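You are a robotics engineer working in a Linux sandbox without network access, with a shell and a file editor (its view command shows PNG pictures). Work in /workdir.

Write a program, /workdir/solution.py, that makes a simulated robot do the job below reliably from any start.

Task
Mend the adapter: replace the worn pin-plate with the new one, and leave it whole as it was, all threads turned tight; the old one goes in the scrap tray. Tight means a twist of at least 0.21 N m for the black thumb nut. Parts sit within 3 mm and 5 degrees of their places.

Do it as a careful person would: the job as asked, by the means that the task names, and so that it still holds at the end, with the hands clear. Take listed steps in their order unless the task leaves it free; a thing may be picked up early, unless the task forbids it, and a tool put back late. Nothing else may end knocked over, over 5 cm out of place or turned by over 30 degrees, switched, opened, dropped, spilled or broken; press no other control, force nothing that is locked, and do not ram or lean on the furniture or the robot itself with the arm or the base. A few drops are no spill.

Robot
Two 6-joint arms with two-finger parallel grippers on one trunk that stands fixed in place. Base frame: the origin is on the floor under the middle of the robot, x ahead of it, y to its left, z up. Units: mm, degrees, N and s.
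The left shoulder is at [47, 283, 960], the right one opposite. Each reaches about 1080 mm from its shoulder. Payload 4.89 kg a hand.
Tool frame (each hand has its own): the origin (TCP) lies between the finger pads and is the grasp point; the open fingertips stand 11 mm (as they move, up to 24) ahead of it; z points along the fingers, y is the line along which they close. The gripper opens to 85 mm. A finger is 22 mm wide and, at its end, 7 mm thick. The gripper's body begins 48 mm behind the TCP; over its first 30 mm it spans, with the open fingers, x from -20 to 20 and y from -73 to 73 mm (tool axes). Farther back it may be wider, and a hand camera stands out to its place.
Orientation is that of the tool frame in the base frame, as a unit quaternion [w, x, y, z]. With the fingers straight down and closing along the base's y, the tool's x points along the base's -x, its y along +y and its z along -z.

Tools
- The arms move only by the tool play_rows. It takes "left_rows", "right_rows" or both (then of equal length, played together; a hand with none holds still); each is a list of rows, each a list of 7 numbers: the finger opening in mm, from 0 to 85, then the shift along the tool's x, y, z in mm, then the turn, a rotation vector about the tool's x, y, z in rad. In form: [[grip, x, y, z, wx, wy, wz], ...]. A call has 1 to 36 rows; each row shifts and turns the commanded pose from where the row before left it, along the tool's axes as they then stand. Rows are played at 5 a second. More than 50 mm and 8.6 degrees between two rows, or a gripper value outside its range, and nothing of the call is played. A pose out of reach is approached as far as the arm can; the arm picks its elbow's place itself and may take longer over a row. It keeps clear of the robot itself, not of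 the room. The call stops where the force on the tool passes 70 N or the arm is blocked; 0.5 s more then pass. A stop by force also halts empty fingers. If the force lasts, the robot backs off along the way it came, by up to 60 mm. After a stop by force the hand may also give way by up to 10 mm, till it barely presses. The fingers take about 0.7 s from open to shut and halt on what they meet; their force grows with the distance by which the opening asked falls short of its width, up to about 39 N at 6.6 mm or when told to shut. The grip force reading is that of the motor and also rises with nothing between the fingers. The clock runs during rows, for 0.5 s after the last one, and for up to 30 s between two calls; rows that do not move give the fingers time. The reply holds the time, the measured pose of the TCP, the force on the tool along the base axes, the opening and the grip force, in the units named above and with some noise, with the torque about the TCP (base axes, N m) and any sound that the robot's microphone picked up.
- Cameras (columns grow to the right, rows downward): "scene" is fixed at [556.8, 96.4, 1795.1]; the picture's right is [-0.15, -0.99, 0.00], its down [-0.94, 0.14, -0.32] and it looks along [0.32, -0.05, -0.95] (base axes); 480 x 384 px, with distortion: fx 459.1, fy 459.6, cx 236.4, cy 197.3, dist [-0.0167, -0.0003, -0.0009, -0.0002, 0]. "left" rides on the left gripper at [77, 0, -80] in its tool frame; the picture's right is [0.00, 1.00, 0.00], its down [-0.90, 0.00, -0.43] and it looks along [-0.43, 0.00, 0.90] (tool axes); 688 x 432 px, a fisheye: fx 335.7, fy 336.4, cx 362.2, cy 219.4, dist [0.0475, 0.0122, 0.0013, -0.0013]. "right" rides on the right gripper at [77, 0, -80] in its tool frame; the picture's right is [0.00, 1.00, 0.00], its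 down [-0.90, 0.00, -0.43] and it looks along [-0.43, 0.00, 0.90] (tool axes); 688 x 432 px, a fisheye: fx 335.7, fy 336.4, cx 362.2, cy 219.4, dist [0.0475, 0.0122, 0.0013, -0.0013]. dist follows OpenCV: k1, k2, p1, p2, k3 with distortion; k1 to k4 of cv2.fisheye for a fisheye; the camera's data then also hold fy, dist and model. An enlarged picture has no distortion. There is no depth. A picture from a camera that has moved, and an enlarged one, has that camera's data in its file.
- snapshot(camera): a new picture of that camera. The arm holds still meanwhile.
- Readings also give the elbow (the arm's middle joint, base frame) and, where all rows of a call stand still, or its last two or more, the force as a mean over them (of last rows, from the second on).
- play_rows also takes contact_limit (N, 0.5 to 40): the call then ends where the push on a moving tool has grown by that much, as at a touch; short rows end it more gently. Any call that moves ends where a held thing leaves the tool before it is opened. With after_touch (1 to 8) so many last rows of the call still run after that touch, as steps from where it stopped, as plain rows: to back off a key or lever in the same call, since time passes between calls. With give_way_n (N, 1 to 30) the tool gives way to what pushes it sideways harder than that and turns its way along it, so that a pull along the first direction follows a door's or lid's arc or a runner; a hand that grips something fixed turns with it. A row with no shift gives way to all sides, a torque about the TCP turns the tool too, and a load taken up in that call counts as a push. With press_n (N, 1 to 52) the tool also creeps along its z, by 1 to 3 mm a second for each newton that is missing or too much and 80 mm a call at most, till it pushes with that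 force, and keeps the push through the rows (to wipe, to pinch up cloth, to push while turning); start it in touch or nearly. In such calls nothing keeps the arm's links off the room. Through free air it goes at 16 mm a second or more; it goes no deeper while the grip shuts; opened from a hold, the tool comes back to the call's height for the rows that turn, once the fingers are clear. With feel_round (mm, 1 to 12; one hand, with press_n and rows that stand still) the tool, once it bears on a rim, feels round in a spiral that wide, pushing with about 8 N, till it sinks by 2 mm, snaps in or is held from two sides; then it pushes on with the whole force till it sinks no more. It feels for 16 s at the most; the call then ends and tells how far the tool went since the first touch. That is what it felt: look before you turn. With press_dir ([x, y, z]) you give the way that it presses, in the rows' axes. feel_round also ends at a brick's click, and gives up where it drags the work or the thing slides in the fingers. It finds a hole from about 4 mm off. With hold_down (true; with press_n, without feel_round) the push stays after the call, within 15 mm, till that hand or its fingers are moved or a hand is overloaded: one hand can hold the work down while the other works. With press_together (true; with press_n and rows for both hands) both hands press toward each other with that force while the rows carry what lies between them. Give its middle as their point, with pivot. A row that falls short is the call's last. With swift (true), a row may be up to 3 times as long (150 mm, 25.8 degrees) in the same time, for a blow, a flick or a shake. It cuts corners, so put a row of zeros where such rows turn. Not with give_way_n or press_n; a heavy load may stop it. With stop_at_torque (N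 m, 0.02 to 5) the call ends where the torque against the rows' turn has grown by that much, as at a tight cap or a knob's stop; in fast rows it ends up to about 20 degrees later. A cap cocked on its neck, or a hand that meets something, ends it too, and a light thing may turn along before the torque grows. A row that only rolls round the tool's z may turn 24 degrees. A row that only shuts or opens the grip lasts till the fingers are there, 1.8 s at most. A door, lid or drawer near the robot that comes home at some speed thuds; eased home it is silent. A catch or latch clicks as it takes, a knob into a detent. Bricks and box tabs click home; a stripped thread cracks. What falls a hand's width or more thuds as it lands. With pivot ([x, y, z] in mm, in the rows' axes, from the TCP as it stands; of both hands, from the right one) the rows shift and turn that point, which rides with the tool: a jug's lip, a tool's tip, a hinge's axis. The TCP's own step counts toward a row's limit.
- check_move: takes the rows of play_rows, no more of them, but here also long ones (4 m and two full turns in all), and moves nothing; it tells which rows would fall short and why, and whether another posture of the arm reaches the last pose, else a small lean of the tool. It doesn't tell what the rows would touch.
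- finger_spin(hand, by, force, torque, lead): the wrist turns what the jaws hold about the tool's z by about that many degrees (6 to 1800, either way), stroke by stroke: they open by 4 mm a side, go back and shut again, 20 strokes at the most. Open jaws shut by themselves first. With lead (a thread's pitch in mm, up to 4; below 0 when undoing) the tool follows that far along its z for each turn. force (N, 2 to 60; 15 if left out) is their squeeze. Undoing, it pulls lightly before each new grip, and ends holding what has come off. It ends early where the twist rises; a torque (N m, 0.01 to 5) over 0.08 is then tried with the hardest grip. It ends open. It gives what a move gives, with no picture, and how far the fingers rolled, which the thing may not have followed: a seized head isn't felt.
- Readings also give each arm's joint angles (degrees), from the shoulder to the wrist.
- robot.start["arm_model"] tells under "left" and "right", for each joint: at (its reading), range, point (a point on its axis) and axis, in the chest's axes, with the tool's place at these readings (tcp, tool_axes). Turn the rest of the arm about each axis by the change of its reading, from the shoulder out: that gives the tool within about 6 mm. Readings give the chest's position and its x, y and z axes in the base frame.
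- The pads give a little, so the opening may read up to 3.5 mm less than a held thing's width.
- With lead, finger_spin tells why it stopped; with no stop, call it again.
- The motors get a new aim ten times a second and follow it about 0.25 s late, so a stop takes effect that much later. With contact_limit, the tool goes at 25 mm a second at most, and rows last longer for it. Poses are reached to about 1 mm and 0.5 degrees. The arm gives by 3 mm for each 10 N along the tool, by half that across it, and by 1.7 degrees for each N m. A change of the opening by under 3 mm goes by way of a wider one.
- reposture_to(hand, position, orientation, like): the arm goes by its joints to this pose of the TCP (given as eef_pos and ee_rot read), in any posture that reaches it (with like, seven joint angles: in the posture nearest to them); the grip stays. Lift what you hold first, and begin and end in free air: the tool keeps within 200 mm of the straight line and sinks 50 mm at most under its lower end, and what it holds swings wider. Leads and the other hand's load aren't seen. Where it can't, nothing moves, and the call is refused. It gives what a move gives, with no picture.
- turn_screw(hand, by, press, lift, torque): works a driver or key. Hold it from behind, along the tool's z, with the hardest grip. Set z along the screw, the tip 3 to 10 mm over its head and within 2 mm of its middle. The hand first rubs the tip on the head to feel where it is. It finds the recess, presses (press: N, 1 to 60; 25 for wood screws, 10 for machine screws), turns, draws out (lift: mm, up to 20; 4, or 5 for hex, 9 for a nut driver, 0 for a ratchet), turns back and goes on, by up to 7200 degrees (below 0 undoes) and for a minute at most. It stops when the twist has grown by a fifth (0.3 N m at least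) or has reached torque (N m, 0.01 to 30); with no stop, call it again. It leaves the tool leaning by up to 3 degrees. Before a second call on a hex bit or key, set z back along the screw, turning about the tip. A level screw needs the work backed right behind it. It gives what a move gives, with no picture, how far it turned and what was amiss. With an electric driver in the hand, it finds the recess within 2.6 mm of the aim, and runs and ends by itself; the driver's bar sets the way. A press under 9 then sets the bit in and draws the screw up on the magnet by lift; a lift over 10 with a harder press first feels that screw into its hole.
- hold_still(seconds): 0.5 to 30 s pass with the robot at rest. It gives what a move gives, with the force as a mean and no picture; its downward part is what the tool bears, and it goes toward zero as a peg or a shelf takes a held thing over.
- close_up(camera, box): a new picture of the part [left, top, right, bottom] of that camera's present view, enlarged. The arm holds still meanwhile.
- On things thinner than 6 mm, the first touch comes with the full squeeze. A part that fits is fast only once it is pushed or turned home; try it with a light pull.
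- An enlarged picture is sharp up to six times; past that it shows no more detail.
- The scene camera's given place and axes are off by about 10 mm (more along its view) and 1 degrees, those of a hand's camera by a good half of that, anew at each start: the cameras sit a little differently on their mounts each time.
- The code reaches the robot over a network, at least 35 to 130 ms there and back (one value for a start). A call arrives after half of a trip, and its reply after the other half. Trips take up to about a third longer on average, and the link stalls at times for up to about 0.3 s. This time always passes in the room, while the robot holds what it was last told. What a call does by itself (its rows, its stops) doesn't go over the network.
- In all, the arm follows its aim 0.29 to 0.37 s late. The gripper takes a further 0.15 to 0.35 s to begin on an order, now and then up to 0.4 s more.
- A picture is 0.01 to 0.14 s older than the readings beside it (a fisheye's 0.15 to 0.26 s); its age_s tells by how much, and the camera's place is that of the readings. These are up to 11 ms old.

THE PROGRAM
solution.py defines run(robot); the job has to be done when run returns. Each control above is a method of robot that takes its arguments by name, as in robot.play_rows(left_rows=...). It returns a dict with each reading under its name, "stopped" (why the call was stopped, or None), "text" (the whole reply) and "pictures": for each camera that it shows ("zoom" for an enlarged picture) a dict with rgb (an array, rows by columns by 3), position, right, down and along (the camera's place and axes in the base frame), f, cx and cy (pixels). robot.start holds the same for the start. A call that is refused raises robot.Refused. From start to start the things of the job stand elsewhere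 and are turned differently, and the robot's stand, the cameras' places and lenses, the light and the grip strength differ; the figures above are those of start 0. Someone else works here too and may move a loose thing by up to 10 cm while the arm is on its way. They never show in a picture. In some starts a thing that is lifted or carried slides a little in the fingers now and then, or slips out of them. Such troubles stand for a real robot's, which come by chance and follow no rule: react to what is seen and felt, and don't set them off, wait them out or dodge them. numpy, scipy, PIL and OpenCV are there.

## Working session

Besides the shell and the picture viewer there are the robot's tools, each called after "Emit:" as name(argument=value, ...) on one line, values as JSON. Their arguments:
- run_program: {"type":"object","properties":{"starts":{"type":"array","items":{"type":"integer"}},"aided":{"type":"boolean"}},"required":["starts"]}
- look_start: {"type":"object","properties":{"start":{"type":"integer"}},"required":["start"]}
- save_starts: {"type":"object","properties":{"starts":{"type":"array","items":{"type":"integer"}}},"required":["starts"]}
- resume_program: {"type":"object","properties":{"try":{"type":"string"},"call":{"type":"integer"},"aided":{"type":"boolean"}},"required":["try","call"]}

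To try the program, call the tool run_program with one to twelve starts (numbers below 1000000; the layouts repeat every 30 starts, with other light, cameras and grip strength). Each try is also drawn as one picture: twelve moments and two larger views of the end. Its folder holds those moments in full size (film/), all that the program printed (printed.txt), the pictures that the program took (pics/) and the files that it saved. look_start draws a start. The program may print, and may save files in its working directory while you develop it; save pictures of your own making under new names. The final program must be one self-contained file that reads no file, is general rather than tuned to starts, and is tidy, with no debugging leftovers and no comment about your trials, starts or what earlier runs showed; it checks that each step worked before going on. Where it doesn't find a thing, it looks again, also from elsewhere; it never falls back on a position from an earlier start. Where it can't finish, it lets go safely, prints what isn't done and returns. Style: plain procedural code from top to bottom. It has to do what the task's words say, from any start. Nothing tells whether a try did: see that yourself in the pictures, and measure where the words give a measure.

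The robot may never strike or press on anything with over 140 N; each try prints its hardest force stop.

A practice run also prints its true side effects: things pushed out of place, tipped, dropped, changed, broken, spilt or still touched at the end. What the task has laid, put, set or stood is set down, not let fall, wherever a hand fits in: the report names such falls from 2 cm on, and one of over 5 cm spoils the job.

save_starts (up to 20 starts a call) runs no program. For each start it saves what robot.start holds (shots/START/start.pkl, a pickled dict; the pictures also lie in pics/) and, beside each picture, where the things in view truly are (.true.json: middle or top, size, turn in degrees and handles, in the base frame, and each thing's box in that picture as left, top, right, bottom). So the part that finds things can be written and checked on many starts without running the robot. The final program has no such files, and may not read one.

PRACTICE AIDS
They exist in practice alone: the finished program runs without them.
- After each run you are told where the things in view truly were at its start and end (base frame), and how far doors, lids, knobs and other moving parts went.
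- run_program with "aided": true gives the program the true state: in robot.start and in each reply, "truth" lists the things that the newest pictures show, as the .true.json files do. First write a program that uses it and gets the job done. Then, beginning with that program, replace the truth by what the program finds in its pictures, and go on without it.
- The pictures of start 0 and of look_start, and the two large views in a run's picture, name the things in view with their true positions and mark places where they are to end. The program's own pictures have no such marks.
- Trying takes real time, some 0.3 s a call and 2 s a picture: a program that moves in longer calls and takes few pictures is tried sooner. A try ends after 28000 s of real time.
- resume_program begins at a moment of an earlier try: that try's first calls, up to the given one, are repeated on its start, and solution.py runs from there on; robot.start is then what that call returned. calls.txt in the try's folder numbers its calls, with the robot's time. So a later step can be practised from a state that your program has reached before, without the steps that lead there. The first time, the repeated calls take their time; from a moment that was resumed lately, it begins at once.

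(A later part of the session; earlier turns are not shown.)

```bash
cd /workdir && mkdir -p dev && cat > dev/summ.py <<'E'
import json,pickle,glob
for s in range(30):
    try: d=pickle.load(open(f'shots/{s}/start.pkl','rb'))
    except: continue
    th={}
    for c in ['left','right','scene']:
        for t in json.load(open(f'shots/{s}/pics/000_{c}.true.json'))['things']:
            th[(t['name'],tuple(t.get('centre',t.get('top'))))]=t
    print('==',s,'L',d['left_eef_pos'],'R',d['right_eef_pos'],'chest',d['chest position'],'cam',d['pictures']['scene']['position'],d['pictures']['scene']['along'],d['pictures']['scene']['f'],d['pictures']['left']['f'],d['pictures']['left']['rgb'].shape)
    for t in th.values():
        print('   ',t['name'],t.get('centre',t.get('top')),t['size'],t['yaw'],t.get('foot_top_z'))
E
python3 dev/summ.py
```

```text
== 0 L [504.4, 245.1, 1115.0] R [544.2, -133.9, 1102.7] chest [-0.1, 0.0, 960.0] cam [ 556.8   96.4 1795.1] [ 0.3206 -0.0483 -0.946 ] 459.1 335.7 (432, 688, 3)
    pin-plate [900.0, 374.0, 751.0] [140.0, 50.0, 22.0] 75.0 [740.0, 762.0]
    white guide plate [885.0, 105.0, 811.0] [140.0, 54.0, 18.0] -90.0 [802.0, 820.0]
    green reference board [885.0, 105.0, 819.0] [68.0, 44.0, 14.0] -90.0 [812.0, 826.0]
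    red hold-down bridge [885.0, 105.0, 828.0] [140.0, 24.0, 32.0] -90.0 [812.0, 844.0]
    black thumb nut [885.0, 161.0, 852.0] [30.0, 30.0, 16.0] -90.0 [844.0, 860.0]
    black thumb nut [885.0, 49.0, 852.0] [30.0, 30.0, 16.0] -90.0 [844.0, 860.0]
    worn pin-plate [885.0, 105.0, 801.0] [140.0, 50.0, 22.0] -90.0 [790.0, 812.0]
    scrap tray [895.0, -205.0, 744.0] [192.0, 112.0] -90.0 None
== 1 L [621.0, 269.1, 1055.0] R [527.2, -190.5, 1104.1] chest [0.0, -0.1, 960.0] cam [ 496.2  131.4 1754.7] [ 0.3801 -0.091  -0.9205] 508.8 335.7 (432, 688, 3)
    pin-plate [934.0, 302.0, 751.0] [140.0, 50.0, 22.0] 131.0 [740.0, 762.0]
    white guide plate [885.0, 105.0, 811.0] [140.0, 54.0, 18.0] -90.0 [802.0, 820.0]
    green reference board [885.0, 105.0, 819.0] [68.0, 44.0, 14.0] -90.0 [812.0, 826.0]
    red hold-down bridge [885.0, 105.0, 828.0] [140.0, 24.0, 32.0] -90.0 [812.0, 844.0]
    black thumb nut [885.0, 161.0, 852.0] [30.0, 30.0, 16.0] -90.0 [844.0, 860.0]
    black thumb nut [885.0, 49.0, 852.0] [30.0, 30.0, 16.0] -90.0 [844.0, 860.0]
    worn pin-plate [885.0, 105.0, 801.0] [140.0, 50.0, 22.0] -90.0 [790.0, 812.0]
    scrap tray [895.0, -205.0, 744.0] [192.0, 112.0] -90.0 None
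    adapter base [883.0, 105.0, 798.0] [180.0, 119.0, 115.0] -90.0 [740.0, 855.0]
== 2 L [572.6, 352.4, 1090.3] R [527.0, -190.6, 1127.2] chest [-0.1, -0.1, 960.0] cam [ 545.7   34.2 1778.2] [ 0.2306 -0.0759 -0.9701] 496.1 335.7 (432, 688, 3)
    pin-plate [821.0, 242.0, 751.0] [140.0, 50.0, 22.0] 88.0 [740.0, 762.0]
    white guide plate [835.0, 55.0, 811.0] [140.0, 54.0, 18.0] -90.0 [802.0, 820.0]
    green reference board [835.0, 55.0, 819.0] [68.0, 44.0, 14.0] -90.0 [812.0, 826.0]
    red hold-down bridge [835.0, 55.0, 828.0] [140.0, 24.0, 32.0] -90.0 [812.0, 844.0]
    black thumb nut [835.0, 111.0, 852.0] [30.0, 30.0, 16.0] -90.0 [844.0, 860.0]
    black thumb nut [835.0, -1.0, 852.0] [30.0, 30.0, 16.0] -90.0 [844.0, 860.0]
    worn pin-plate [835.0, 55.0, 801.0] [140.0, 50.0, 22.0] -90.0 [790.0, 812.0]
    scrap tray [845.0, -255.0, 744.0] [192.0, 112.0] -90.0 None
    white weighing cup [360.0, 660.0, 930.0] [68.0, 66.0, 60.0] 0.0 [900.0, 960.0]
== 3 L [518.0, 306.0, 1069.8] R [465.5, -91.3, 1145.0] chest [-0.1, 0.0, 959.9] cam [ 418.3  843.  1497. ] [ 0.4076 -0.6486 -0.6428] 454.4 335.7 (432, 688, 3)
    pin-plate [805.0, 507.0, 751.0] [140.0, 50.0, 22.0] -65.0 [740.0, 762.0]
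    white guide plate [835.0, 155.0, 811.0] [140.0, 54.0, 18.0] -90.0 [802.0, 820.0]
    green reference board [835.0, 155.0, 819.0] [68.0, 44.0, 14.0] -90.0 [812.0, 826.0]
    red hold-down bridge [835.0, 155.0, 828.0] [140.0, 24.0, 32.0] -90.0 [812.0, 844.0]
    black thumb nut [835.0, 211.0, 852.0] [30.0, 30.0, 16.0] -90.0 [844.0, 860.0]
    black thumb nut [835.0, 99.0, 852.0] [30.0, 30.0, 16.0] -90.0 [844.0, 860.0]
    worn pin-plate [835.0, 155.0, 801.0] [140.0, 50.0, 22.0] -90.0 [790.0, 812.0]
    scrap tray [845.0, -155.0, 744.0] [192.0, 112.0] -90.0 None
== 4 L [516.3, 218.3, 1142.9] R [543.7, -136.1, 1089.7] chest [-0.1, -0.2, 960.1] cam [ 492.4   27.3 1734.5] [ 0.2994 -0.0238 -0.9538] 435.0 335.7 (432, 688, 3)
    pin-plate [718.0, 218.0, 751.0] [140.0, 50.0, 22.0] -173.0 [740.0, 762.0]
    white guide plate [835.0, 105.0, 811.0] [140.0, 54.0, 18.0] -90.0 [802.0, 820.0]
    green reference board [835.0, 105.0, 819.0] [68.0, 44.0, 14.0] -90.0 [812.0, 826.0]
    red hold-down bridge [835.0, 105.0, 828.0] [140.0, 24.0, 32.0] -90.0 [812.0, 844.0]
    black thumb nut [835.0, 161.0, 852.0] [30.0, 30.0, 16.0] -90.0 [844.0, 860.0]
    black thumb nut [835.0, 49.0, 852.0] [30.0, 30.0, 16.0] -90.0 [844.0, 860.0]
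    worn pin-plate [835.0, 105.0, 801.0] [140.0, 50.0, 22.0] -90.0 [790.0, 812.0]
    scrap tray [845.0, -205.0, 744.0] [192.0, 112.0] -90.0 None
== 5 L [682.3, 432.8, 1040.1] R [672.9, -253.8, 1039.0] chest [-0.1, -0.1, 960.0] cam [ 439.3 -329.9 1629.9] [ 0.3906  0.5512 -0.7373] 508.8 335.7 (432, 688, 3)
    pin-plate [800.0, 265.0, 751.0] [140.0, 50.0, 22.0] 131.0 [740.0, 762.0]
    white guide plate [835.0, 105.0, 811.0] [140.0, 54.0, 18.0] -90.0 [802.0, 820.0]
    green reference board [835.0, 105.0, 819.0] [68.0, 44.0, 14.0] -90.0 [812.0, 826.0]
    red hold-down bridge [835.0, 105.0, 828.0] [140.0, 24.0, 32.0] -90.0 [812.0, 844.0]
    black thumb nut [835.0, 161.0, 852.0] [30.0, 30.0, 16.0] -90.0 [844.0, 860.0]
    black thumb nut [835.0, 49.0, 852.0] [30.0, 30.0, 16.0] -90.0 [844.0, 860.0]
    worn pin-plate [835.0, 105.0, 801.0] [140.0, 50.0, 22.0] -90.0 [790.0, 812.0]
    scrap tray [845.0, -205.0, 744.0] [192.0, 112.0] -90.0 None
    scrap tray [845.0, -205.0, 757.0] [200.0, 120.0, 35.0] -90.0 [740.0, 775.0]
== 6 L [560.1, 301.4, 1130.3] R [607.2, -214.1, 1115.8] chest [0.0, -0.0, 959.9] cam [ 564.6  285.  1767.6] [ 0.1901 -0.2267 -0.9552] 355.3 335.7 (432, 688, 3)
    pin-plate [825.0, 383.0, 751.0] [140.0, 50.0, 22.0] 18.0 [740.0, 762.0]
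    white guide plate [835.0, 55.0, 811.0] [140.0, 54.0, 18.0] -90.0 [802.0, 820.0]
    green reference board [835.0, 55.0, 819.0] [68.0, 44.0, 14.0] -90.0 [812.0, 826.0]
    red hold-down bridge [835.0, 55.0, 828.0] [140.0, 24.0, 32.0] -90.0 [812.0, 844.0]
    black thumb nut [835.0, 111.0, 852.0] [30.0, 30.0, 16.0] -90.0 [844.0, 860.0]
    black thumb nut [835.0, -1.0, 852.0] [30.0, 30.0, 16.0] -90.0 [844.0, 860.0]
    worn pin-plate [835.0, 55.0, 801.0] [140.0, 50.0, 22.0] -90.0 [790.0, 812.0]
    scrap tray [845.0, -255.0, 744.0] [192.0, 112.0] -90.0 None
    scrap tray [845.0, -255.0, 757.0] [200.0, 120.0, 35.0] -90.0 [740.0, 775.0]
== 7 L [658.6, 438.1, 1058.3] R [549.8, -108.6, 1035.6] chest [-0.1, -0.1, 960.1] cam [ 400.6  291.1 2066.8] [ 0.3101 -0.1742 -0.9346] 508.8 335.7 (432, 688, 3)
    pin-plate [883.0, 294.0, 751.0] [140.0, 50.0, 22.0] -102.0 [740.0, 762.0]
    white guide plate [835.0, 105.0, 811.0] [140.0, 54.0, 18.0] -90.0 [802.0, 820.0]
    green reference board [835.0, 105.0, 819.0] [68.0, 44.0, 14.0] -90.0 [812.0, 826.0]
    red hold-down bridge [835.0, 105.0, 828.0] [140.0, 24.0, 32.0] -90.0 [812.0, 844.0]
    black thumb nut [835.0, 161.0, 852.0] [30.0, 30.0, 16.0] -90.0 [844.0, 860.0]
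    black thumb nut [835.0, 49.0, 852.0] [30.0, 30.0, 16.0] -90.0 [844.0, 860.0]
    worn pin-plate [835.0, 105.0, 801.0] [140.0, 50.0, 22.0] -90.0 [790.0, 812.0]
    scrap tray [845.0, -205.0, 744.0] [192.0, 112.0] -90.0 None
    scrap tray [845.0, -205.0, 757.0] [200.0, 120.0, 35.0] -90.0 [740.0, 775.0]
    white weighing cup [360.0, 710.0, 930.0] [68.0, 66.0, 60.0] 0.0 [900.0, 960.0]
    adapter base [833.0, 105.0, 798.0] [180.0, 119.0, 115.0] -90.0 [740.0, 855.0]
== 8 L [653.2, 356.1, 1043.8] R [688.0, -242.3, 1036.5] chest [-0.1, -0.2, 959.9] cam [ 689.1  820.7 1451.3] [ 0.075  -0.7397 -0.6687] 380.2 335.7 (432, 688, 3)
    pin-plate [795.0, 421.0, 751.0] [140.0, 50.0, 22.0] 105.0 [740.0, 762.0]
    white guide plate [835.0, 105.0, 811.0] [140.0, 54.0, 18.0] -90.0 [802.0, 820.0]
    green reference board [835.0, 105.0, 819.0] [68.0, 44.0, 14.0] -90.0 [812.0, 826.0]
    red hold-down bridge [835.0, 105.0, 828.0] [140.0, 24.0, 32.0] -90.0 [812.0, 844.0]
    black thumb nut [835.0, 161.0, 852.0] [30.0, 30.0, 16.0] -90.0 [844.0, 860.0]
    black thumb nut [835.0, 49.0, 852.0] [30.0, 30.0, 16.0] -90.0 [844.0, 860.0]
    worn pin-plate [835.0, 105.0, 801.0] [140.0, 50.0, 22.0] -90.0 [790.0, 812.0]
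    scrap tray [845.0, -205.0, 744.0] [192.0, 112.0] -90.0 None
    scrap tray [845.0, -205.0, 757.0] [200.0, 120.0, 35.0] -90.0 [740.0, 775.0]
    adapter base [833.0, 105.0, 798.0] [180.0, 119.0, 115.0] -90.0 [740.0, 855.0]
== 9 L [511.9, 393.5, 1129.1] R [599.6, -156.9, 1101.5] chest [-0.1, -0.0, 960.0] cam [ 282.4   13.5 2090.2] [ 0.4061  0.0954 -0.9088] 508.8 335.7 (432, 688, 3)
    pin-plate [852.0, 474.0, 751.0] [140.0, 50.0, 22.0] -168.0 [740.0, 762.0]
    white guide plate [885.0, 155.0, 811.0] [140.0, 54.0, 18.0] -90.0 [802.0, 820.0]
    green reference board [885.0, 155.0, 819.0] [68.0, 44.0, 14.0] -90.0 [812.0, 826.0]
    red hold-down bridge [885.0, 155.0, 828.0] [140.0, 24.0, 32.0] -90.0 [812.0, 844.0]
    black thumb nut [885.0, 211.0, 852.0] [30.0, 30.0, 16.0] -90.0 [844.0, 860.0]
    black thumb nut [885.0, 99.0, 852.0] [30.0, 30.0, 16.0] -90.0 [844.0, 860.0]
    worn pin-plate [885.0, 155.0, 801.0] [140.0, 50.0, 22.0] -90.0 [790.0, 812.0]
    scrap tray [895.0, -155.0, 744.0] [192.0, 112.0] -90.0 None
    white weighing cup [410.0, 760.0, 930.0] [68.0, 66.0, 60.0] 0.0 [900.0, 960.0]
== 10 L [570.0, 357.1, 1096.0] R [551.5, -98.7, 1086.9] chest [0.1, 0.0, 960.0] cam [ 564.9  273.4 1798.5] [ 0.1472 -0.0962 -0.9844] 354.5 335.7 (432, 688, 3)
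    pin-plate [733.0, 504.0, 751.0] [140.0, 50.0, 22.0] 99.0 [740.0, 762.0]
    white guide plate [835.0, 205.0, 811.0] [140.0, 54.0, 18.0] -90.0 [802.0, 820.0]
    green reference board [835.0, 205.0, 819.0] [68.0, 44.0, 14.0] -90.0 [812.0, 826.0]
    red hold-down bridge [835.0, 205.0, 828.0] [140.0, 24.0, 32.0] -90.0 [812.0, 844.0]
    black thumb nut [835.0, 261.0, 852.0] [30.0, 30.0, 16.0] -90.0 [844.0, 860.0]
    black thumb nut [835.0, 149.0, 852.0] [30.0, 30.0, 16.0] -90.0 [844.0, 860.0]
    worn pin-plate [835.0, 205.0, 801.0] [140.0, 50.0, 22.0] -90.0 [790.0, 812.0]
    scrap tray [845.0, -105.0, 744.0] [192.0, 112.0] -90.0 None
    scrap tray [845.0, -105.0, 757.0] [200.0, 120.0, 35.0] -90.0 [740.0, 775.0]
== 11 L [614.7, 347.9, 1054.9] R [549.3, -111.8, 1068.8] chest [-0.0, 0.1, 959.9] cam [ 608.1   11.7 1749.2] [ 0.2141  0.0645 -0.9747] 457.1 335.7 (432, 688, 3)
    pin-plate [775.0, 268.0, 751.0] [140.0, 50.0, 22.0] -97.0 [740.0, 762.0]
    white guide plate [835.0, 105.0, 811.0] [140.0, 54.0, 18.0] -90.0 [802.0, 820.0]
    green reference board [835.0, 105.0, 819.0] [68.0, 44.0, 14.0] -90.0 [812.0, 826.0]
    red hold-down bridge [835.0, 105.0, 828.0] [140.0, 24.0, 32.0] -90.0 [812.0, 844.0]
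    black thumb nut [835.0, 161.0, 852.0] [30.0, 30.0, 16.0] -90.0 [844.0, 860.0]
    black thumb nut [835.0, 49.0, 852.0] [30.0, 30.0, 16.0] -90.0 [844.0, 860.0]
    worn pin-plate [835.0, 105.0, 801.0] [140.0, 50.0, 22.0] -90.0 [790.0, 812.0]
    scrap tray [845.0, -205.0, 744.0] [192.0, 112.0] -90.0 None
    adapter base [833.0, 105.0, 798.0] [180.0, 119.0, 115.0] -90.0 [740.0, 855.0]
    scrap tray [845.0, -205.0, 757.0] [200.0, 120.0, 35.0] -90.0 [740.0, 775.0]
== 12 L [599.7, 417.6, 1063.1] R [591.6, -182.6, 1130.4] chest [0.2, 0.0, 959.9] cam [ 588.6   89.9 1779.5] [ 0.1956 -0.0142 -0.9806] 470.6 335.7 (432, 688, 3)
    pin-plate [773.0, 341.0, 751.0] [140.0, 50.0, 22.0] -176.0 [740.0, 762.0]
    white guide plate [835.0, 105.0, 811.0] [140.0, 54.0, 18.0] -90.0 [802.0, 820.0]
    green reference board [835.0, 105.0, 819.0] [68.0, 44.0, 14.0] -90.0 [812.0, 826.0]
    red hold-down bridge [835.0, 105.0, 828.0] [140.0, 24.0, 32.0] -90.0 [812.0, 844.0]
    black thumb nut [835.0, 161.0, 852.0] [30.0, 30.0, 16.0] -90.0 [844.0, 860.0]
    black thumb nut [835.0, 49.0, 852.0] [30.0, 30.0, 16.0] -90.0 [844.0, 860.0]
    worn pin-plate [835.0, 105.0, 801.0] [140.0, 50.0, 22.0] -90.0 [790.0, 812.0]
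    scrap tray [845.0, -205.0, 744.0] [192.0, 112.0] -90.0 None
    white weighing cup [360.0, 710.0, 930.0] [68.0, 66.0, 60.0] 0.0 [900.0, 960.0]
== 13 L [639.9, 470.0, 1074.8] R [469.8, -64.4, 1120.5] chest [-0.1, 0.0, 959.9] cam [ 534.9  190.8 1847.7] [ 0.2812 -0.0215 -0.9594] 490.6 335.7 (432, 688, 3)
    pin-plate [882.0, 492.0, 751.0] [140.0, 50.0, 22.0] -125.0 [740.0, 762.0]
    white guide plate [835.0, 155.0, 811.0] [140.0, 54.0, 18.0] -90.0 [802.0, 820.0]
    green reference board [835.0, 155.0, 819.0] [68.0, 44.0, 14.0] -90.0 [812.0, 826.0]
    red hold-down bridge [835.0, 155.0, 828.0] [140.0, 24.0, 32.0] -90.0 [812.0, 844.0]
    black thumb nut [835.0, 211.0, 852.0] [30.0, 30.0, 16.0] -90.0 [844.0, 860.0]
    black thumb nut [835.0, 99.0, 852.0] [30.0, 30.0, 16.0] -90.0 [844.0, 860.0]
    worn pin-plate [835.0, 155.0, 801.0] [140.0, 50.0, 22.0] -90.0 [790.0, 812.0]
    scrap tray [845.0, -155.0, 744.0] [192.0, 112.0] -90.0 None
    white weighing cup [360.0, 760.0, 930.0] [68.0, 66.0, 60.0] 0.0 [900.0, 960.0]
== 14 L [585.7, 491.4, 1115.5] R [558.2, -47.6, 1095.0] chest [0.1, -0.0, 959.9] cam [ 615.9  404.2 1784.4] [ 0.207  -0.258  -0.9437] 469.0 335.7 (432, 688, 3)
    pin-plate [862.0, 519.0, 751.0] [140.0, 50.0, 22.0] 94.0 [740.0, 762.0]
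    white guide plate [835.0, 205.0, 811.0] [140.0, 54.0, 18.0] -90.0 [802.0, 820.0]
    green reference board [835.0, 205.0, 819.0] [68.0, 44.0, 14.0] -90.0 [812.0, 826.0]
    red hold-down bridge [835.0, 205.0, 828.0] [140.0, 24.0, 32.0] -90.0 [812.0, 844.0]
    black thumb nut [835.0, 261.0, 852.0] [30.0, 30.0, 16.0] -90.0 [844.0, 860.0]
    black thumb nut [835.0, 149.0, 852.0] [30.0, 30.0, 16.0] -90.0 [844.0, 860.0]
    worn pin-plate [835.0, 205.0, 801.0] [140.0, 50.0, 22.0] -90.0 [790.0, 812.0]
    scrap tray [845.0, -105.0, 744.0] [192.0, 112.0] -90.0 None
    white weighing cup [360.0, 810.0, 930.0] [68.0, 66.0, 60.0] 0.0 [900.0, 960.0]
== 15 L [517.6, 328.0, 1081.8] R [586.3, -188.2, 1060.5] chest [-0.1, 0.1, 960.0] cam [ 406.7  161.1 1753.9] [ 0.4068 -0.0936 -0.9087] 508.8 335.7 (432, 688, 3)
    pin-plate [866.0, 326.0, 751.0] [140.0, 50.0, 22.0] -106.0 [740.0, 762.0]
    white guide plate [835.0, 105.0, 811.0] [140.0, 54.0, 18.0] -90.0 [802.0, 820.0]
    green reference board [835.0, 105.0, 819.0] [68.0, 44.0, 14.0] -90.0 [812.0, 826.0]
    red hold-down bridge [835.0, 105.0, 828.0] [140.0, 24.0, 32.0] -90.0 [812.0, 844.0]
    black thumb nut [835.0, 161.0, 852.0] [30.0, 30.0, 16.0] -90.0 [844.0, 860.0]
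    black thumb nut [835.0, 49.0, 852.0] [30.0, 30.0, 16.0] -90.0 [844.0, 860.0]
    worn pin-plate [835.0, 105.0, 801.0] [140.0, 50.0, 22.0] -90.0 [790.0, 812.0]
    scrap tray [845.0, -205.0, 744.0] [192.0, 112.0] -90.0 None
    scrap tray [845.0, -205.0, 757.0] [200.0, 120.0, 35.0] -90.0 [740.0, 775.0]
    white weighing cup [360.0, 710.0, 930.0] [68.0, 66.0, 60.0] 0.0 [900.0, 960.0]
== 16 L [613.9, 393.4, 1068.1] R [575.7, -202.3, 1099.0] chest [-0.0, -0.0, 959.9] cam [ 641.4  340.8 1733.4] [ 0.2382 -0.275  -0.9315] 410.2 335.7 (432, 688, 3)
    pin-plate [780.0, 167.0, 751.0] [140.0, 50.0, 22.0] 88.0 [740.0, 762.0]
    white guide plate [885.0, 105.0, 811.0] [140.0, 54.0, 18.0] -90.0 [802.0, 820.0]
    green reference board [885.0, 105.0, 819.0] [68.0, 44.0, 14.0] -90.0 [812.0, 826.0]
    red hold-down bridge [885.0, 105.0, 828.0] [140.0, 24.0, 32.0] -90.0 [812.0, 844.0]
    black thumb nut [885.0, 161.0, 852.0] [30.0, 30.0, 16.0] -90.0 [844.0, 860.0]
    black thumb nut [885.0, 49.0, 852.0] [30.0, 30.0, 16.0] -90.0 [844.0, 860.0]
    worn pin-plate [885.0, 105.0, 801.0] [140.0, 50.0, 22.0] -90.0 [790.0, 812.0]
    scrap tray [895.0, -205.0, 744.0] [192.0, 112.0] -90.0 None
    white weighing cup [410.0, 710.0, 930.0] [68.0, 66.0, 60.0] 0.0 [900.0, 960.0]
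== 17 L [611.1, 433.9, 1115.7] R [548.8, -112.8, 1086.9] chest [0.1, 0.1, 959.8] cam [ 582.2  667.3 1537.3] [ 0.2597 -0.6461 -0.7177] 481.1 335.7 (432, 688, 3)
    pin-plate [803.0, 296.0, 751.0] [140.0, 50.0, 22.0] -167.0 [740.0, 762.0]
    white guide plate [835.0, 155.0, 811.0] [140.0, 54.0, 18.0] -90.0 [802.0, 820.0]
    green reference board [835.0, 155.0, 819.0] [68.0, 44.0, 14.0] -90.0 [812.0, 826.0]
    red hold-down bridge [835.0, 155.0, 828.0] [140.0, 24.0, 32.0] -90.0 [812.0, 844.0]
    black thumb nut [835.0, 211.0, 852.0] [30.0, 30.0, 16.0] -90.0 [844.0, 860.0]
    black thumb nut [835.0, 99.0, 852.0] [30.0, 30.0, 16.0] -90.0 [844.0, 860.0]
    worn pin-plate [835.0, 155.0, 801.0] [140.0, 50.0, 22.0] -90.0 [790.0, 812.0]
    scrap tray [845.0, -155.0, 744.0] [192.0, 112.0] -90.0 None
== 18 L [538.2, 287.6, 1048.8] R [567.4, -224.1, 1056.3] chest [0.1, 0.1, 960.3] cam [ 603.6   49.1 1803.7] [ 0.2779 -0.0168 -0.9605] 508.8 335.7 (432, 688, 3)
    pin-plate [971.0, 299.0, 751.0] [140.0, 50.0, 22.0] 131.0 [740.0, 762.0]
    white guide plate [885.0, 105.0, 811.0] [140.0, 54.0, 18.0] -90.0 [802.0, 820.0]
    green reference board [885.0, 105.0, 819.0] [68.0, 44.0, 14.0] -90.0 [812.0, 826.0]
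    red hold-down bridge [885.0, 105.0, 828.0] [140.0, 24.0, 32.0] -90.0 [812.0, 844.0]
    black thumb nut [885.0, 161.0, 852.0] [30.0, 30.0, 16.0] -90.0 [844.0, 860.0]
    black thumb nut [885.0, 49.0, 852.0] [30.0, 30.0, 16.0] -90.0 [844.0, 860.0]
    worn pin-plate [885.0, 105.0, 801.0] [140.0, 50.0, 22.0] -90.0 [790.0, 812.0]
    scrap tray [895.0, -205.0, 744.0] [192.0, 112.0] -90.0 None
== 19 L [641.5, 481.2, 1134.5] R [540.2, -149.7, 1080.2] chest [-0.1, -0.1, 960.1] cam [ 504.5   33.1 1769.4] [ 0.3771  0.0014 -0.9262] 508.8 335.7 (432, 688, 3)
    pin-plate [847.0, 318.0, 751.0] [140.0, 50.0, 22.0] -8.0 [740.0, 762.0]
    white guide plate [885.0, 155.0, 811.0] [140.0, 54.0, 18.0] -90.0 [802.0, 820.0]
    green reference board [885.0, 155.0, 819.0] [68.0, 44.0, 14.0] -90.0 [812.0, 826.0]
    red hold-down bridge [885.0, 155.0, 828.0] [140.0, 24.0, 32.0] -90.0 [812.0, 844.0]
    black thumb nut [885.0, 211.0, 852.0] [30.0, 30.0, 16.0] -90.0 [844.0, 860.0]
    black thumb nut [885.0, 99.0, 852.0] [30.0, 30.0, 16.0] -90.0 [844.0, 860.0]
    worn pin-plate [885.0, 155.0, 801.0] [140.0, 50.0, 22.0] -90.0 [790.0, 812.0]
    scrap tray [895.0, -155.0, 744.0] [192.0, 112.0] -90.0 None
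    white weighing cup [410.0, 760.0, 930.0] [68.0, 66.0, 60.0] 0.0 [900.0, 960.0]
== 20 L [504.8, 243.8, 1119.0] R [545.5, -127.6, 1074.3] chest [0.0, -0.1, 960.2] cam [ 655.8  104.9 1813.8] [ 0.2274 -0.0149 -0.9737] 503.6 335.7 (432, 688, 3)
    pin-plate [961.0, 332.0, 751.0] [140.0, 50.0, 22.0] 23.0 [740.0, 762.0]
    white guide plate [885.0, 105.0, 811.0] [140.0, 54.0, 18.0] -90.0 [802.0, 820.0]
    green reference board [885.0, 105.0, 819.0] [68.0, 44.0, 14.0] -90.0 [812.0, 826.0]
    red hold-down bridge [885.0, 105.0, 828.0] [140.0, 24.0, 32.0] -90.0 [812.0, 844.0]
    black thumb nut [885.0, 161.0, 852.0] [30.0, 30.0, 16.0] -90.0 [844.0, 860.0]
    black thumb nut [885.0, 49.0, 852.0] [30.0, 30.0, 16.0] -90.0 [844.0, 860.0]
    worn pin-plate [885.0, 105.0, 801.0] [140.0, 50.0, 22.0] -90.0 [790.0, 812.0]
    scrap tray [895.0, -205.0, 744.0] [192.0, 112.0] -90.0 None
== 21 L [540.9, 367.9, 1059.3] R [542.1, -141.6, 1086.0] chest [-0.0, -0.1, 959.9] cam [ 601.7   79.  1779.7] [ 0.1967 -0.0362 -0.9798] 467.7 335.7 (432, 688, 3)
    pin-plate [815.0, 344.0, 751.0] [140.0, 50.0, 22.0] -50.0 [740.0, 762.0]
    white guide plate [885.0, 105.0, 811.0] [140.0, 54.0, 18.0] -90.0 [802.0, 820.0]
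    green reference board [885.0, 105.0, 819.0] [68.0, 44.0, 14.0] -90.0 [812.0, 826.0]
    red hold-down bridge [885.0, 105.0, 828.0] [140.0, 24.0, 32.0] -90.0 [812.0, 844.0]
    black thumb nut [885.0, 161.0, 852.0] [30.0, 30.0, 16.0] -90.0 [844.0, 860.0]
    black thumb nut [885.0, 49.0, 852.0] [30.0, 30.0, 16.0] -90.0 [844.0, 860.0]
    worn pin-plate [885.0, 105.0, 801.0] [140.0, 50.0, 22.0] -90.0 [790.0, 812.0]
    scrap tray [895.0, -205.0, 744.0] [192.0, 112.0] -90.0 None
    white weighing cup [410.0, 710.0, 930.0] [68.0, 66.0, 60.0] 0.0 [900.0, 960.0]
== 22 L [641.5, 320.5, 1112.9] R [561.6, -201.0, 1081.6] chest [-0.0, 0.0, 960.1] cam [ 452.    32.  1801.5] [ 0.3587  0.1004 -0.928 ] 441.5 335.7 (432, 688, 3)
    pin-plate [871.0, 456.0, 751.0] [140.0, 50.0, 22.0] 69.0 [740.0, 762.0]
    white guide plate [885.0, 105.0, 811.0] [140.0, 54.0, 18.0] -90.0 [802.0, 820.0]
    green reference board [885.0, 105.0, 819.0] [68.0, 44.0, 14.0] -90.0 [812.0, 826.0]
    red hold-down bridge [885.0, 105.0, 828.0] [140.0, 24.0, 32.0] -90.0 [812.0, 844.0]
    black thumb nut [885.0, 161.0, 852.0] [30.0, 30.0, 16.0] -90.0 [844.0, 860.0]
    black thumb nut [885.0, 49.0, 852.0] [30.0, 30.0, 16.0] -90.0 [844.0, 860.0]
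    worn pin-plate [885.0, 105.0, 801.0] [140.0, 50.0, 22.0] -90.0 [790.0, 812.0]
    scrap tray [895.0, -205.0, 744.0] [192.0, 112.0] -90.0 None
== 23 L [600.4, 359.6, 1134.6] R [599.4, -226.7, 1075.9] chest [-0.1, -0.1, 960.2] cam [  76.2 1182.1 1909. ] [ 0.4412 -0.653  -0.6156] 508.8 335.7 (432, 688, 3)
    pin-plate [926.0, 373.0, 751.0] [140.0, 50.0, 22.0] 119.0 [740.0, 762.0]
    white guide plate [885.0, 105.0, 811.0] [140.0, 54.0, 18.0] -90.0 [802.0, 820.0]
    green reference board [885.0, 105.0, 819.0] [68.0, 44.0, 14.0] -90.0 [812.0, 826.0]
    red hold-down bridge [885.0, 105.0, 828.0] [140.0, 24.0, 32.0] -90.0 [812.0, 844.0]
    black thumb nut [885.0, 161.0, 852.0] [30.0, 30.0, 16.0] -90.0 [844.0, 860.0]
    black thumb nut [885.0, 49.0, 852.0] [30.0, 30.0, 16.0] -90.0 [844.0, 860.0]
    worn pin-plate [885.0, 105.0, 801.0] [140.0, 50.0, 22.0] -90.0 [790.0, 812.0]
    scrap tray [895.0, -205.0, 744.0] [192.0, 112.0] -90.0 None
    scrap tray [895.0, -205.0, 757.0] [200.0, 120.0, 35.0] -90.0 [740.0, 775.0]
== 24 L [567.9, 318.1, 1082.8] R [541.3, -145.2, 1041.6] chest [-0.1, -0.1, 960.0] cam [ 600.    13.2 1795.8] [ 0.2161  0.073  -0.9736] 471.2 335.7 (432, 688, 3)
    pin-plate [802.0, 416.0, 751.0] [140.0, 50.0, 22.0] -160.0 [740.0, 762.0]
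    white guide plate [885.0, 105.0, 811.0] [140.0, 54.0, 18.0] -90.0 [802.0, 820.0]
    green reference board [885.0, 105.0, 819.0] [68.0, 44.0, 14.0] -90.0 [812.0, 826.0]
    red hold-down bridge [885.0, 105.0, 828.0] [140.0, 24.0, 32.0] -90.0 [812.0, 844.0]
    black thumb nut [885.0, 161.0, 852.0] [30.0, 30.0, 16.0] -90.0 [844.0, 860.0]
    black thumb nut [885.0, 49.0, 852.0] [30.0, 30.0, 16.0] -90.0 [844.0, 860.0]
    worn pin-plate [885.0, 105.0, 801.0] [140.0, 50.0, 22.0] -90.0 [790.0, 812.0]
    scrap tray [895.0, -205.0, 744.0] [192.0, 112.0] -90.0 None
== 25 L [660.9, 308.9, 1074.2] R [625.5, -197.1, 1061.1] chest [0.1, -0.2, 959.8] cam [ 472.8   81.3 1730.7] [ 0.3642 -0.0975 -0.9262] 508.8 335.7 (432, 688, 3)
    pin-plate [901.0, 251.0, 751.0] [140.0, 50.0, 22.0] 126.0 [740.0, 762.0]
    white guide plate [835.0, 55.0, 811.0] [140.0, 54.0, 18.0] -90.0 [802.0, 820.0]
    green reference board [835.0, 55.0, 819.0] [68.0, 44.0, 14.0] -90.0 [812.0, 826.0]
    red hold-down bridge [835.0, 55.0, 828.0] [140.0, 24.0, 32.0] -90.0 [812.0, 844.0]
    black thumb nut [835.0, 111.0, 852.0] [30.0, 30.0, 16.0] -90.0 [844.0, 860.0]
    black thumb nut [835.0, -1.0, 852.0] [30.0, 30.0, 16.0] -90.0 [844.0, 860.0]
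    worn pin-plate [835.0, 55.0, 801.0] [140.0, 50.0, 22.0] -90.0 [790.0, 812.0]
    scrap tray [845.0, -255.0, 744.0] [192.0, 112.0] -90.0 None
    scrap tray [845.0, -255.0, 757.0] [200.0, 120.0, 35.0] -90.0 [740.0, 775.0]
    adapter base [833.0, 55.0, 798.0] [180.0, 119.0, 115.0] -90.0 [740.0, 855.0]
== 26 L [649.4, 311.6, 1110.4] R [540.2, -148.9, 1113.7] chest [-0.1, -0.0, 959.8] cam [ 515.9  -70.  1766.6] [ 0.343   0.1557 -0.9264] 489.3 335.7 (432, 688, 3)
    pin-plate [853.0, 435.0, 751.0] [140.0, 50.0, 22.0] -12.0 [740.0, 762.0]
    white guide plate [885.0, 105.0, 811.0] [140.0, 54.0, 18.0] -90.0 [802.0, 820.0]
    green reference board [885.0, 105.0, 819.0] [68.0, 44.0, 14.0] -90.0 [812.0, 826.0]
    red hold-down bridge [885.0, 105.0, 828.0] [140.0, 24.0, 32.0] -90.0 [812.0, 844.0]
    black thumb nut [885.0, 161.0, 852.0] [30.0, 30.0, 16.0] -90.0 [844.0, 860.0]
    black thumb nut [885.0, 49.0, 852.0] [30.0, 30.0, 16.0] -90.0 [844.0, 860.0]
    worn pin-plate [885.0, 105.0, 801.0] [140.0, 50.0, 22.0] -90.0 [790.0, 812.0]
    scrap tray [895.0, -205.0, 744.0] [192.0, 112.0] -90.0 None
== 27 L [504.4, 444.7, 1088.5] R [546.0, -126.5, 1079.7] chest [0.1, 0.1, 960.1] cam [ 479.3  192.2 1766.7] [ 0.3466 -0.0902 -0.9337] 508.8 335.7 (432, 688, 3)
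    pin-plate [884.0, 381.0, 751.0] [140.0, 50.0, 22.0] -177.0 [740.0, 762.0]
    white guide plate [835.0, 205.0, 811.0] [140.0, 54.0, 18.0] -90.0 [802.0, 820.0]
    green reference board [835.0, 205.0, 819.0] [68.0, 44.0, 14.0] -90.0 [812.0, 826.0]
    red hold-down bridge [835.0, 205.0, 828.0] [140.0, 24.0, 32.0] -90.0 [812.0, 844.0]
    black thumb nut [835.0, 261.0, 852.0] [30.0, 30.0, 16.0] -90.0 [844.0, 860.0]
    black thumb nut [835.0, 149.0, 852.0] [30.0, 30.0, 16.0] -90.0 [844.0, 860.0]
    worn pin-plate [835.0, 205.0, 801.0] [140.0, 50.0, 22.0] -90.0 [790.0, 812.0]
    scrap tray [845.0, -105.0, 744.0] [192.0, 112.0] -90.0 None
    white weighing cup [360.0, 810.0, 930.0] [68.0, 66.0, 60.0] 0.0 [900.0, 960.0]
    scrap tray [845.0, -105.0, 757.0] [200.0, 120.0, 35.0] -90.0 [740.0, 775.0]
== 28 L [546.3, 329.2, 1065.0] R [620.5, -167.4, 1080.9] chest [0.0, 0.1, 960.1] cam [ 476.2  255.7 2114.6] [ 0.2639 -0.1125 -0.958 ] 508.8 335.7 (432, 688, 3)
    pin-plate [894.0, 365.0, 751.0] [140.0, 50.0, 22.0] 45.0 [740.0, 762.0]
    white guide plate [885.0, 105.0, 811.0] [140.0, 54.0, 18.0] -90.0 [802.0, 820.0]
    green reference board [885.0, 105.0, 819.0] [68.0, 44.0, 14.0] -90.0 [812.0, 826.0]
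    red hold-down bridge [885.0, 105.0, 828.0] [140.0, 24.0, 32.0] -90.0 [812.0, 844.0]
    black thumb nut [885.0, 161.0, 852.0] [30.0, 30.0, 16.0] -90.0 [844.0, 860.0]
    black thumb nut [885.0, 49.0, 852.0] [30.0, 30.0, 16.0] -90.0 [844.0, 860.0]
    worn pin-plate [885.0, 105.0, 801.0] [140.0, 50.0, 22.0] -90.0 [790.0, 812.0]
    scrap tray [895.0, -205.0, 744.0] [192.0, 112.0] -90.0 None
    white weighing cup [410.0, 710.0, 930.0] [68.0, 66.0, 60.0] 0.0 [900.0, 960.0]
    scrap tray [895.0, -205.0, 757.0] [200.0, 120.0, 35.0] -90.0 [740.0, 775.0]
== 29 L [664.7, 331.1, 1095.8] R [545.6, -126.9, 1095.6] chest [-0.1, 0.0, 960.0] cam [ 619.6 -259.5 1709. ] [ 0.1272  0.3316 -0.9348] 389.8 335.7 (432, 688, 3)
    pin-plate [750.0, 322.0, 751.0] [140.0, 50.0, 22.0] 163.0 [740.0, 762.0]
    white guide plate [835.0, 105.0, 811.0] [140.0, 54.0, 18.0] -90.0 [802.0, 820.0]
    green reference board [835.0, 105.0, 819.0] [68.0, 44.0, 14.0] -90.0 [812.0, 826.0]
    red hold-down bridge [835.0, 105.0, 828.0] [140.0, 24.0, 32.0] -90.0 [812.0, 844.0]
    black thumb nut [835.0, 161.0, 852.0] [30.0, 30.0, 16.0] -90.0 [844.0, 860.0]
    black thumb nut [835.0, 49.0, 852.0] [30.0, 30.0, 16.0] -90.0 [844.0, 860.0]
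    worn pin-plate [835.0, 105.0, 801.0] [140.0, 50.0, 22.0] -90.0 [790.0, 812.0]
    scrap tray [845.0, -205.0, 744.0] [192.0, 112.0] -90.0 None
    adapter base [833.0, 105.0, 798.0] [180.0, 119.0, 115.0] -90.0 [740.0, 855.0]
```

```bash
cd /workdir && cat > dev/mont.py <<'E'
import sys,cv2,numpy as np
def mont(files,cols,out,scale=1.0):
    ims=[cv2.imread(f) if isinstance(f,str) else f for f in files]
    ims=[cv2.resize(i,None,fx=scale,fy=scale,interpolation=cv2.INTER_AREA if scale<1 else cv2.INTER_CUBIC) for i in ims]
    h=max(i.shape[0] for i in ims);w=max(i.shape[1] for i in ims)
    rows=(len(ims)+cols-1)//cols
    M=np.zeros((rows*h,cols*w,3),np.uint8)
    for k,i in enumerate(ims):
        M[(k//cols)*h:(k//cols)*h+i.shape[0],(k%cols)*w:(k%cols)*w+i.shape[1]]=i
    cv2.imwrite(out,M)
if __name__=='__main__':
    mont(sys.argv[4:],int(sys.argv[2]),sys.argv[1],float(sys.argv[3]))
E
python3 dev/mont.py dev/m1.png 4 1 $(for s in $(seq 0 15); do echo shots/$s/pics/000_scene.png; done)
python3 dev/mont.py dev/m2.png 4 1 $(for s in $(seq 16 29); do echo shots/$s/pics/000_scene.png; done)
```

```text
(no output)
```

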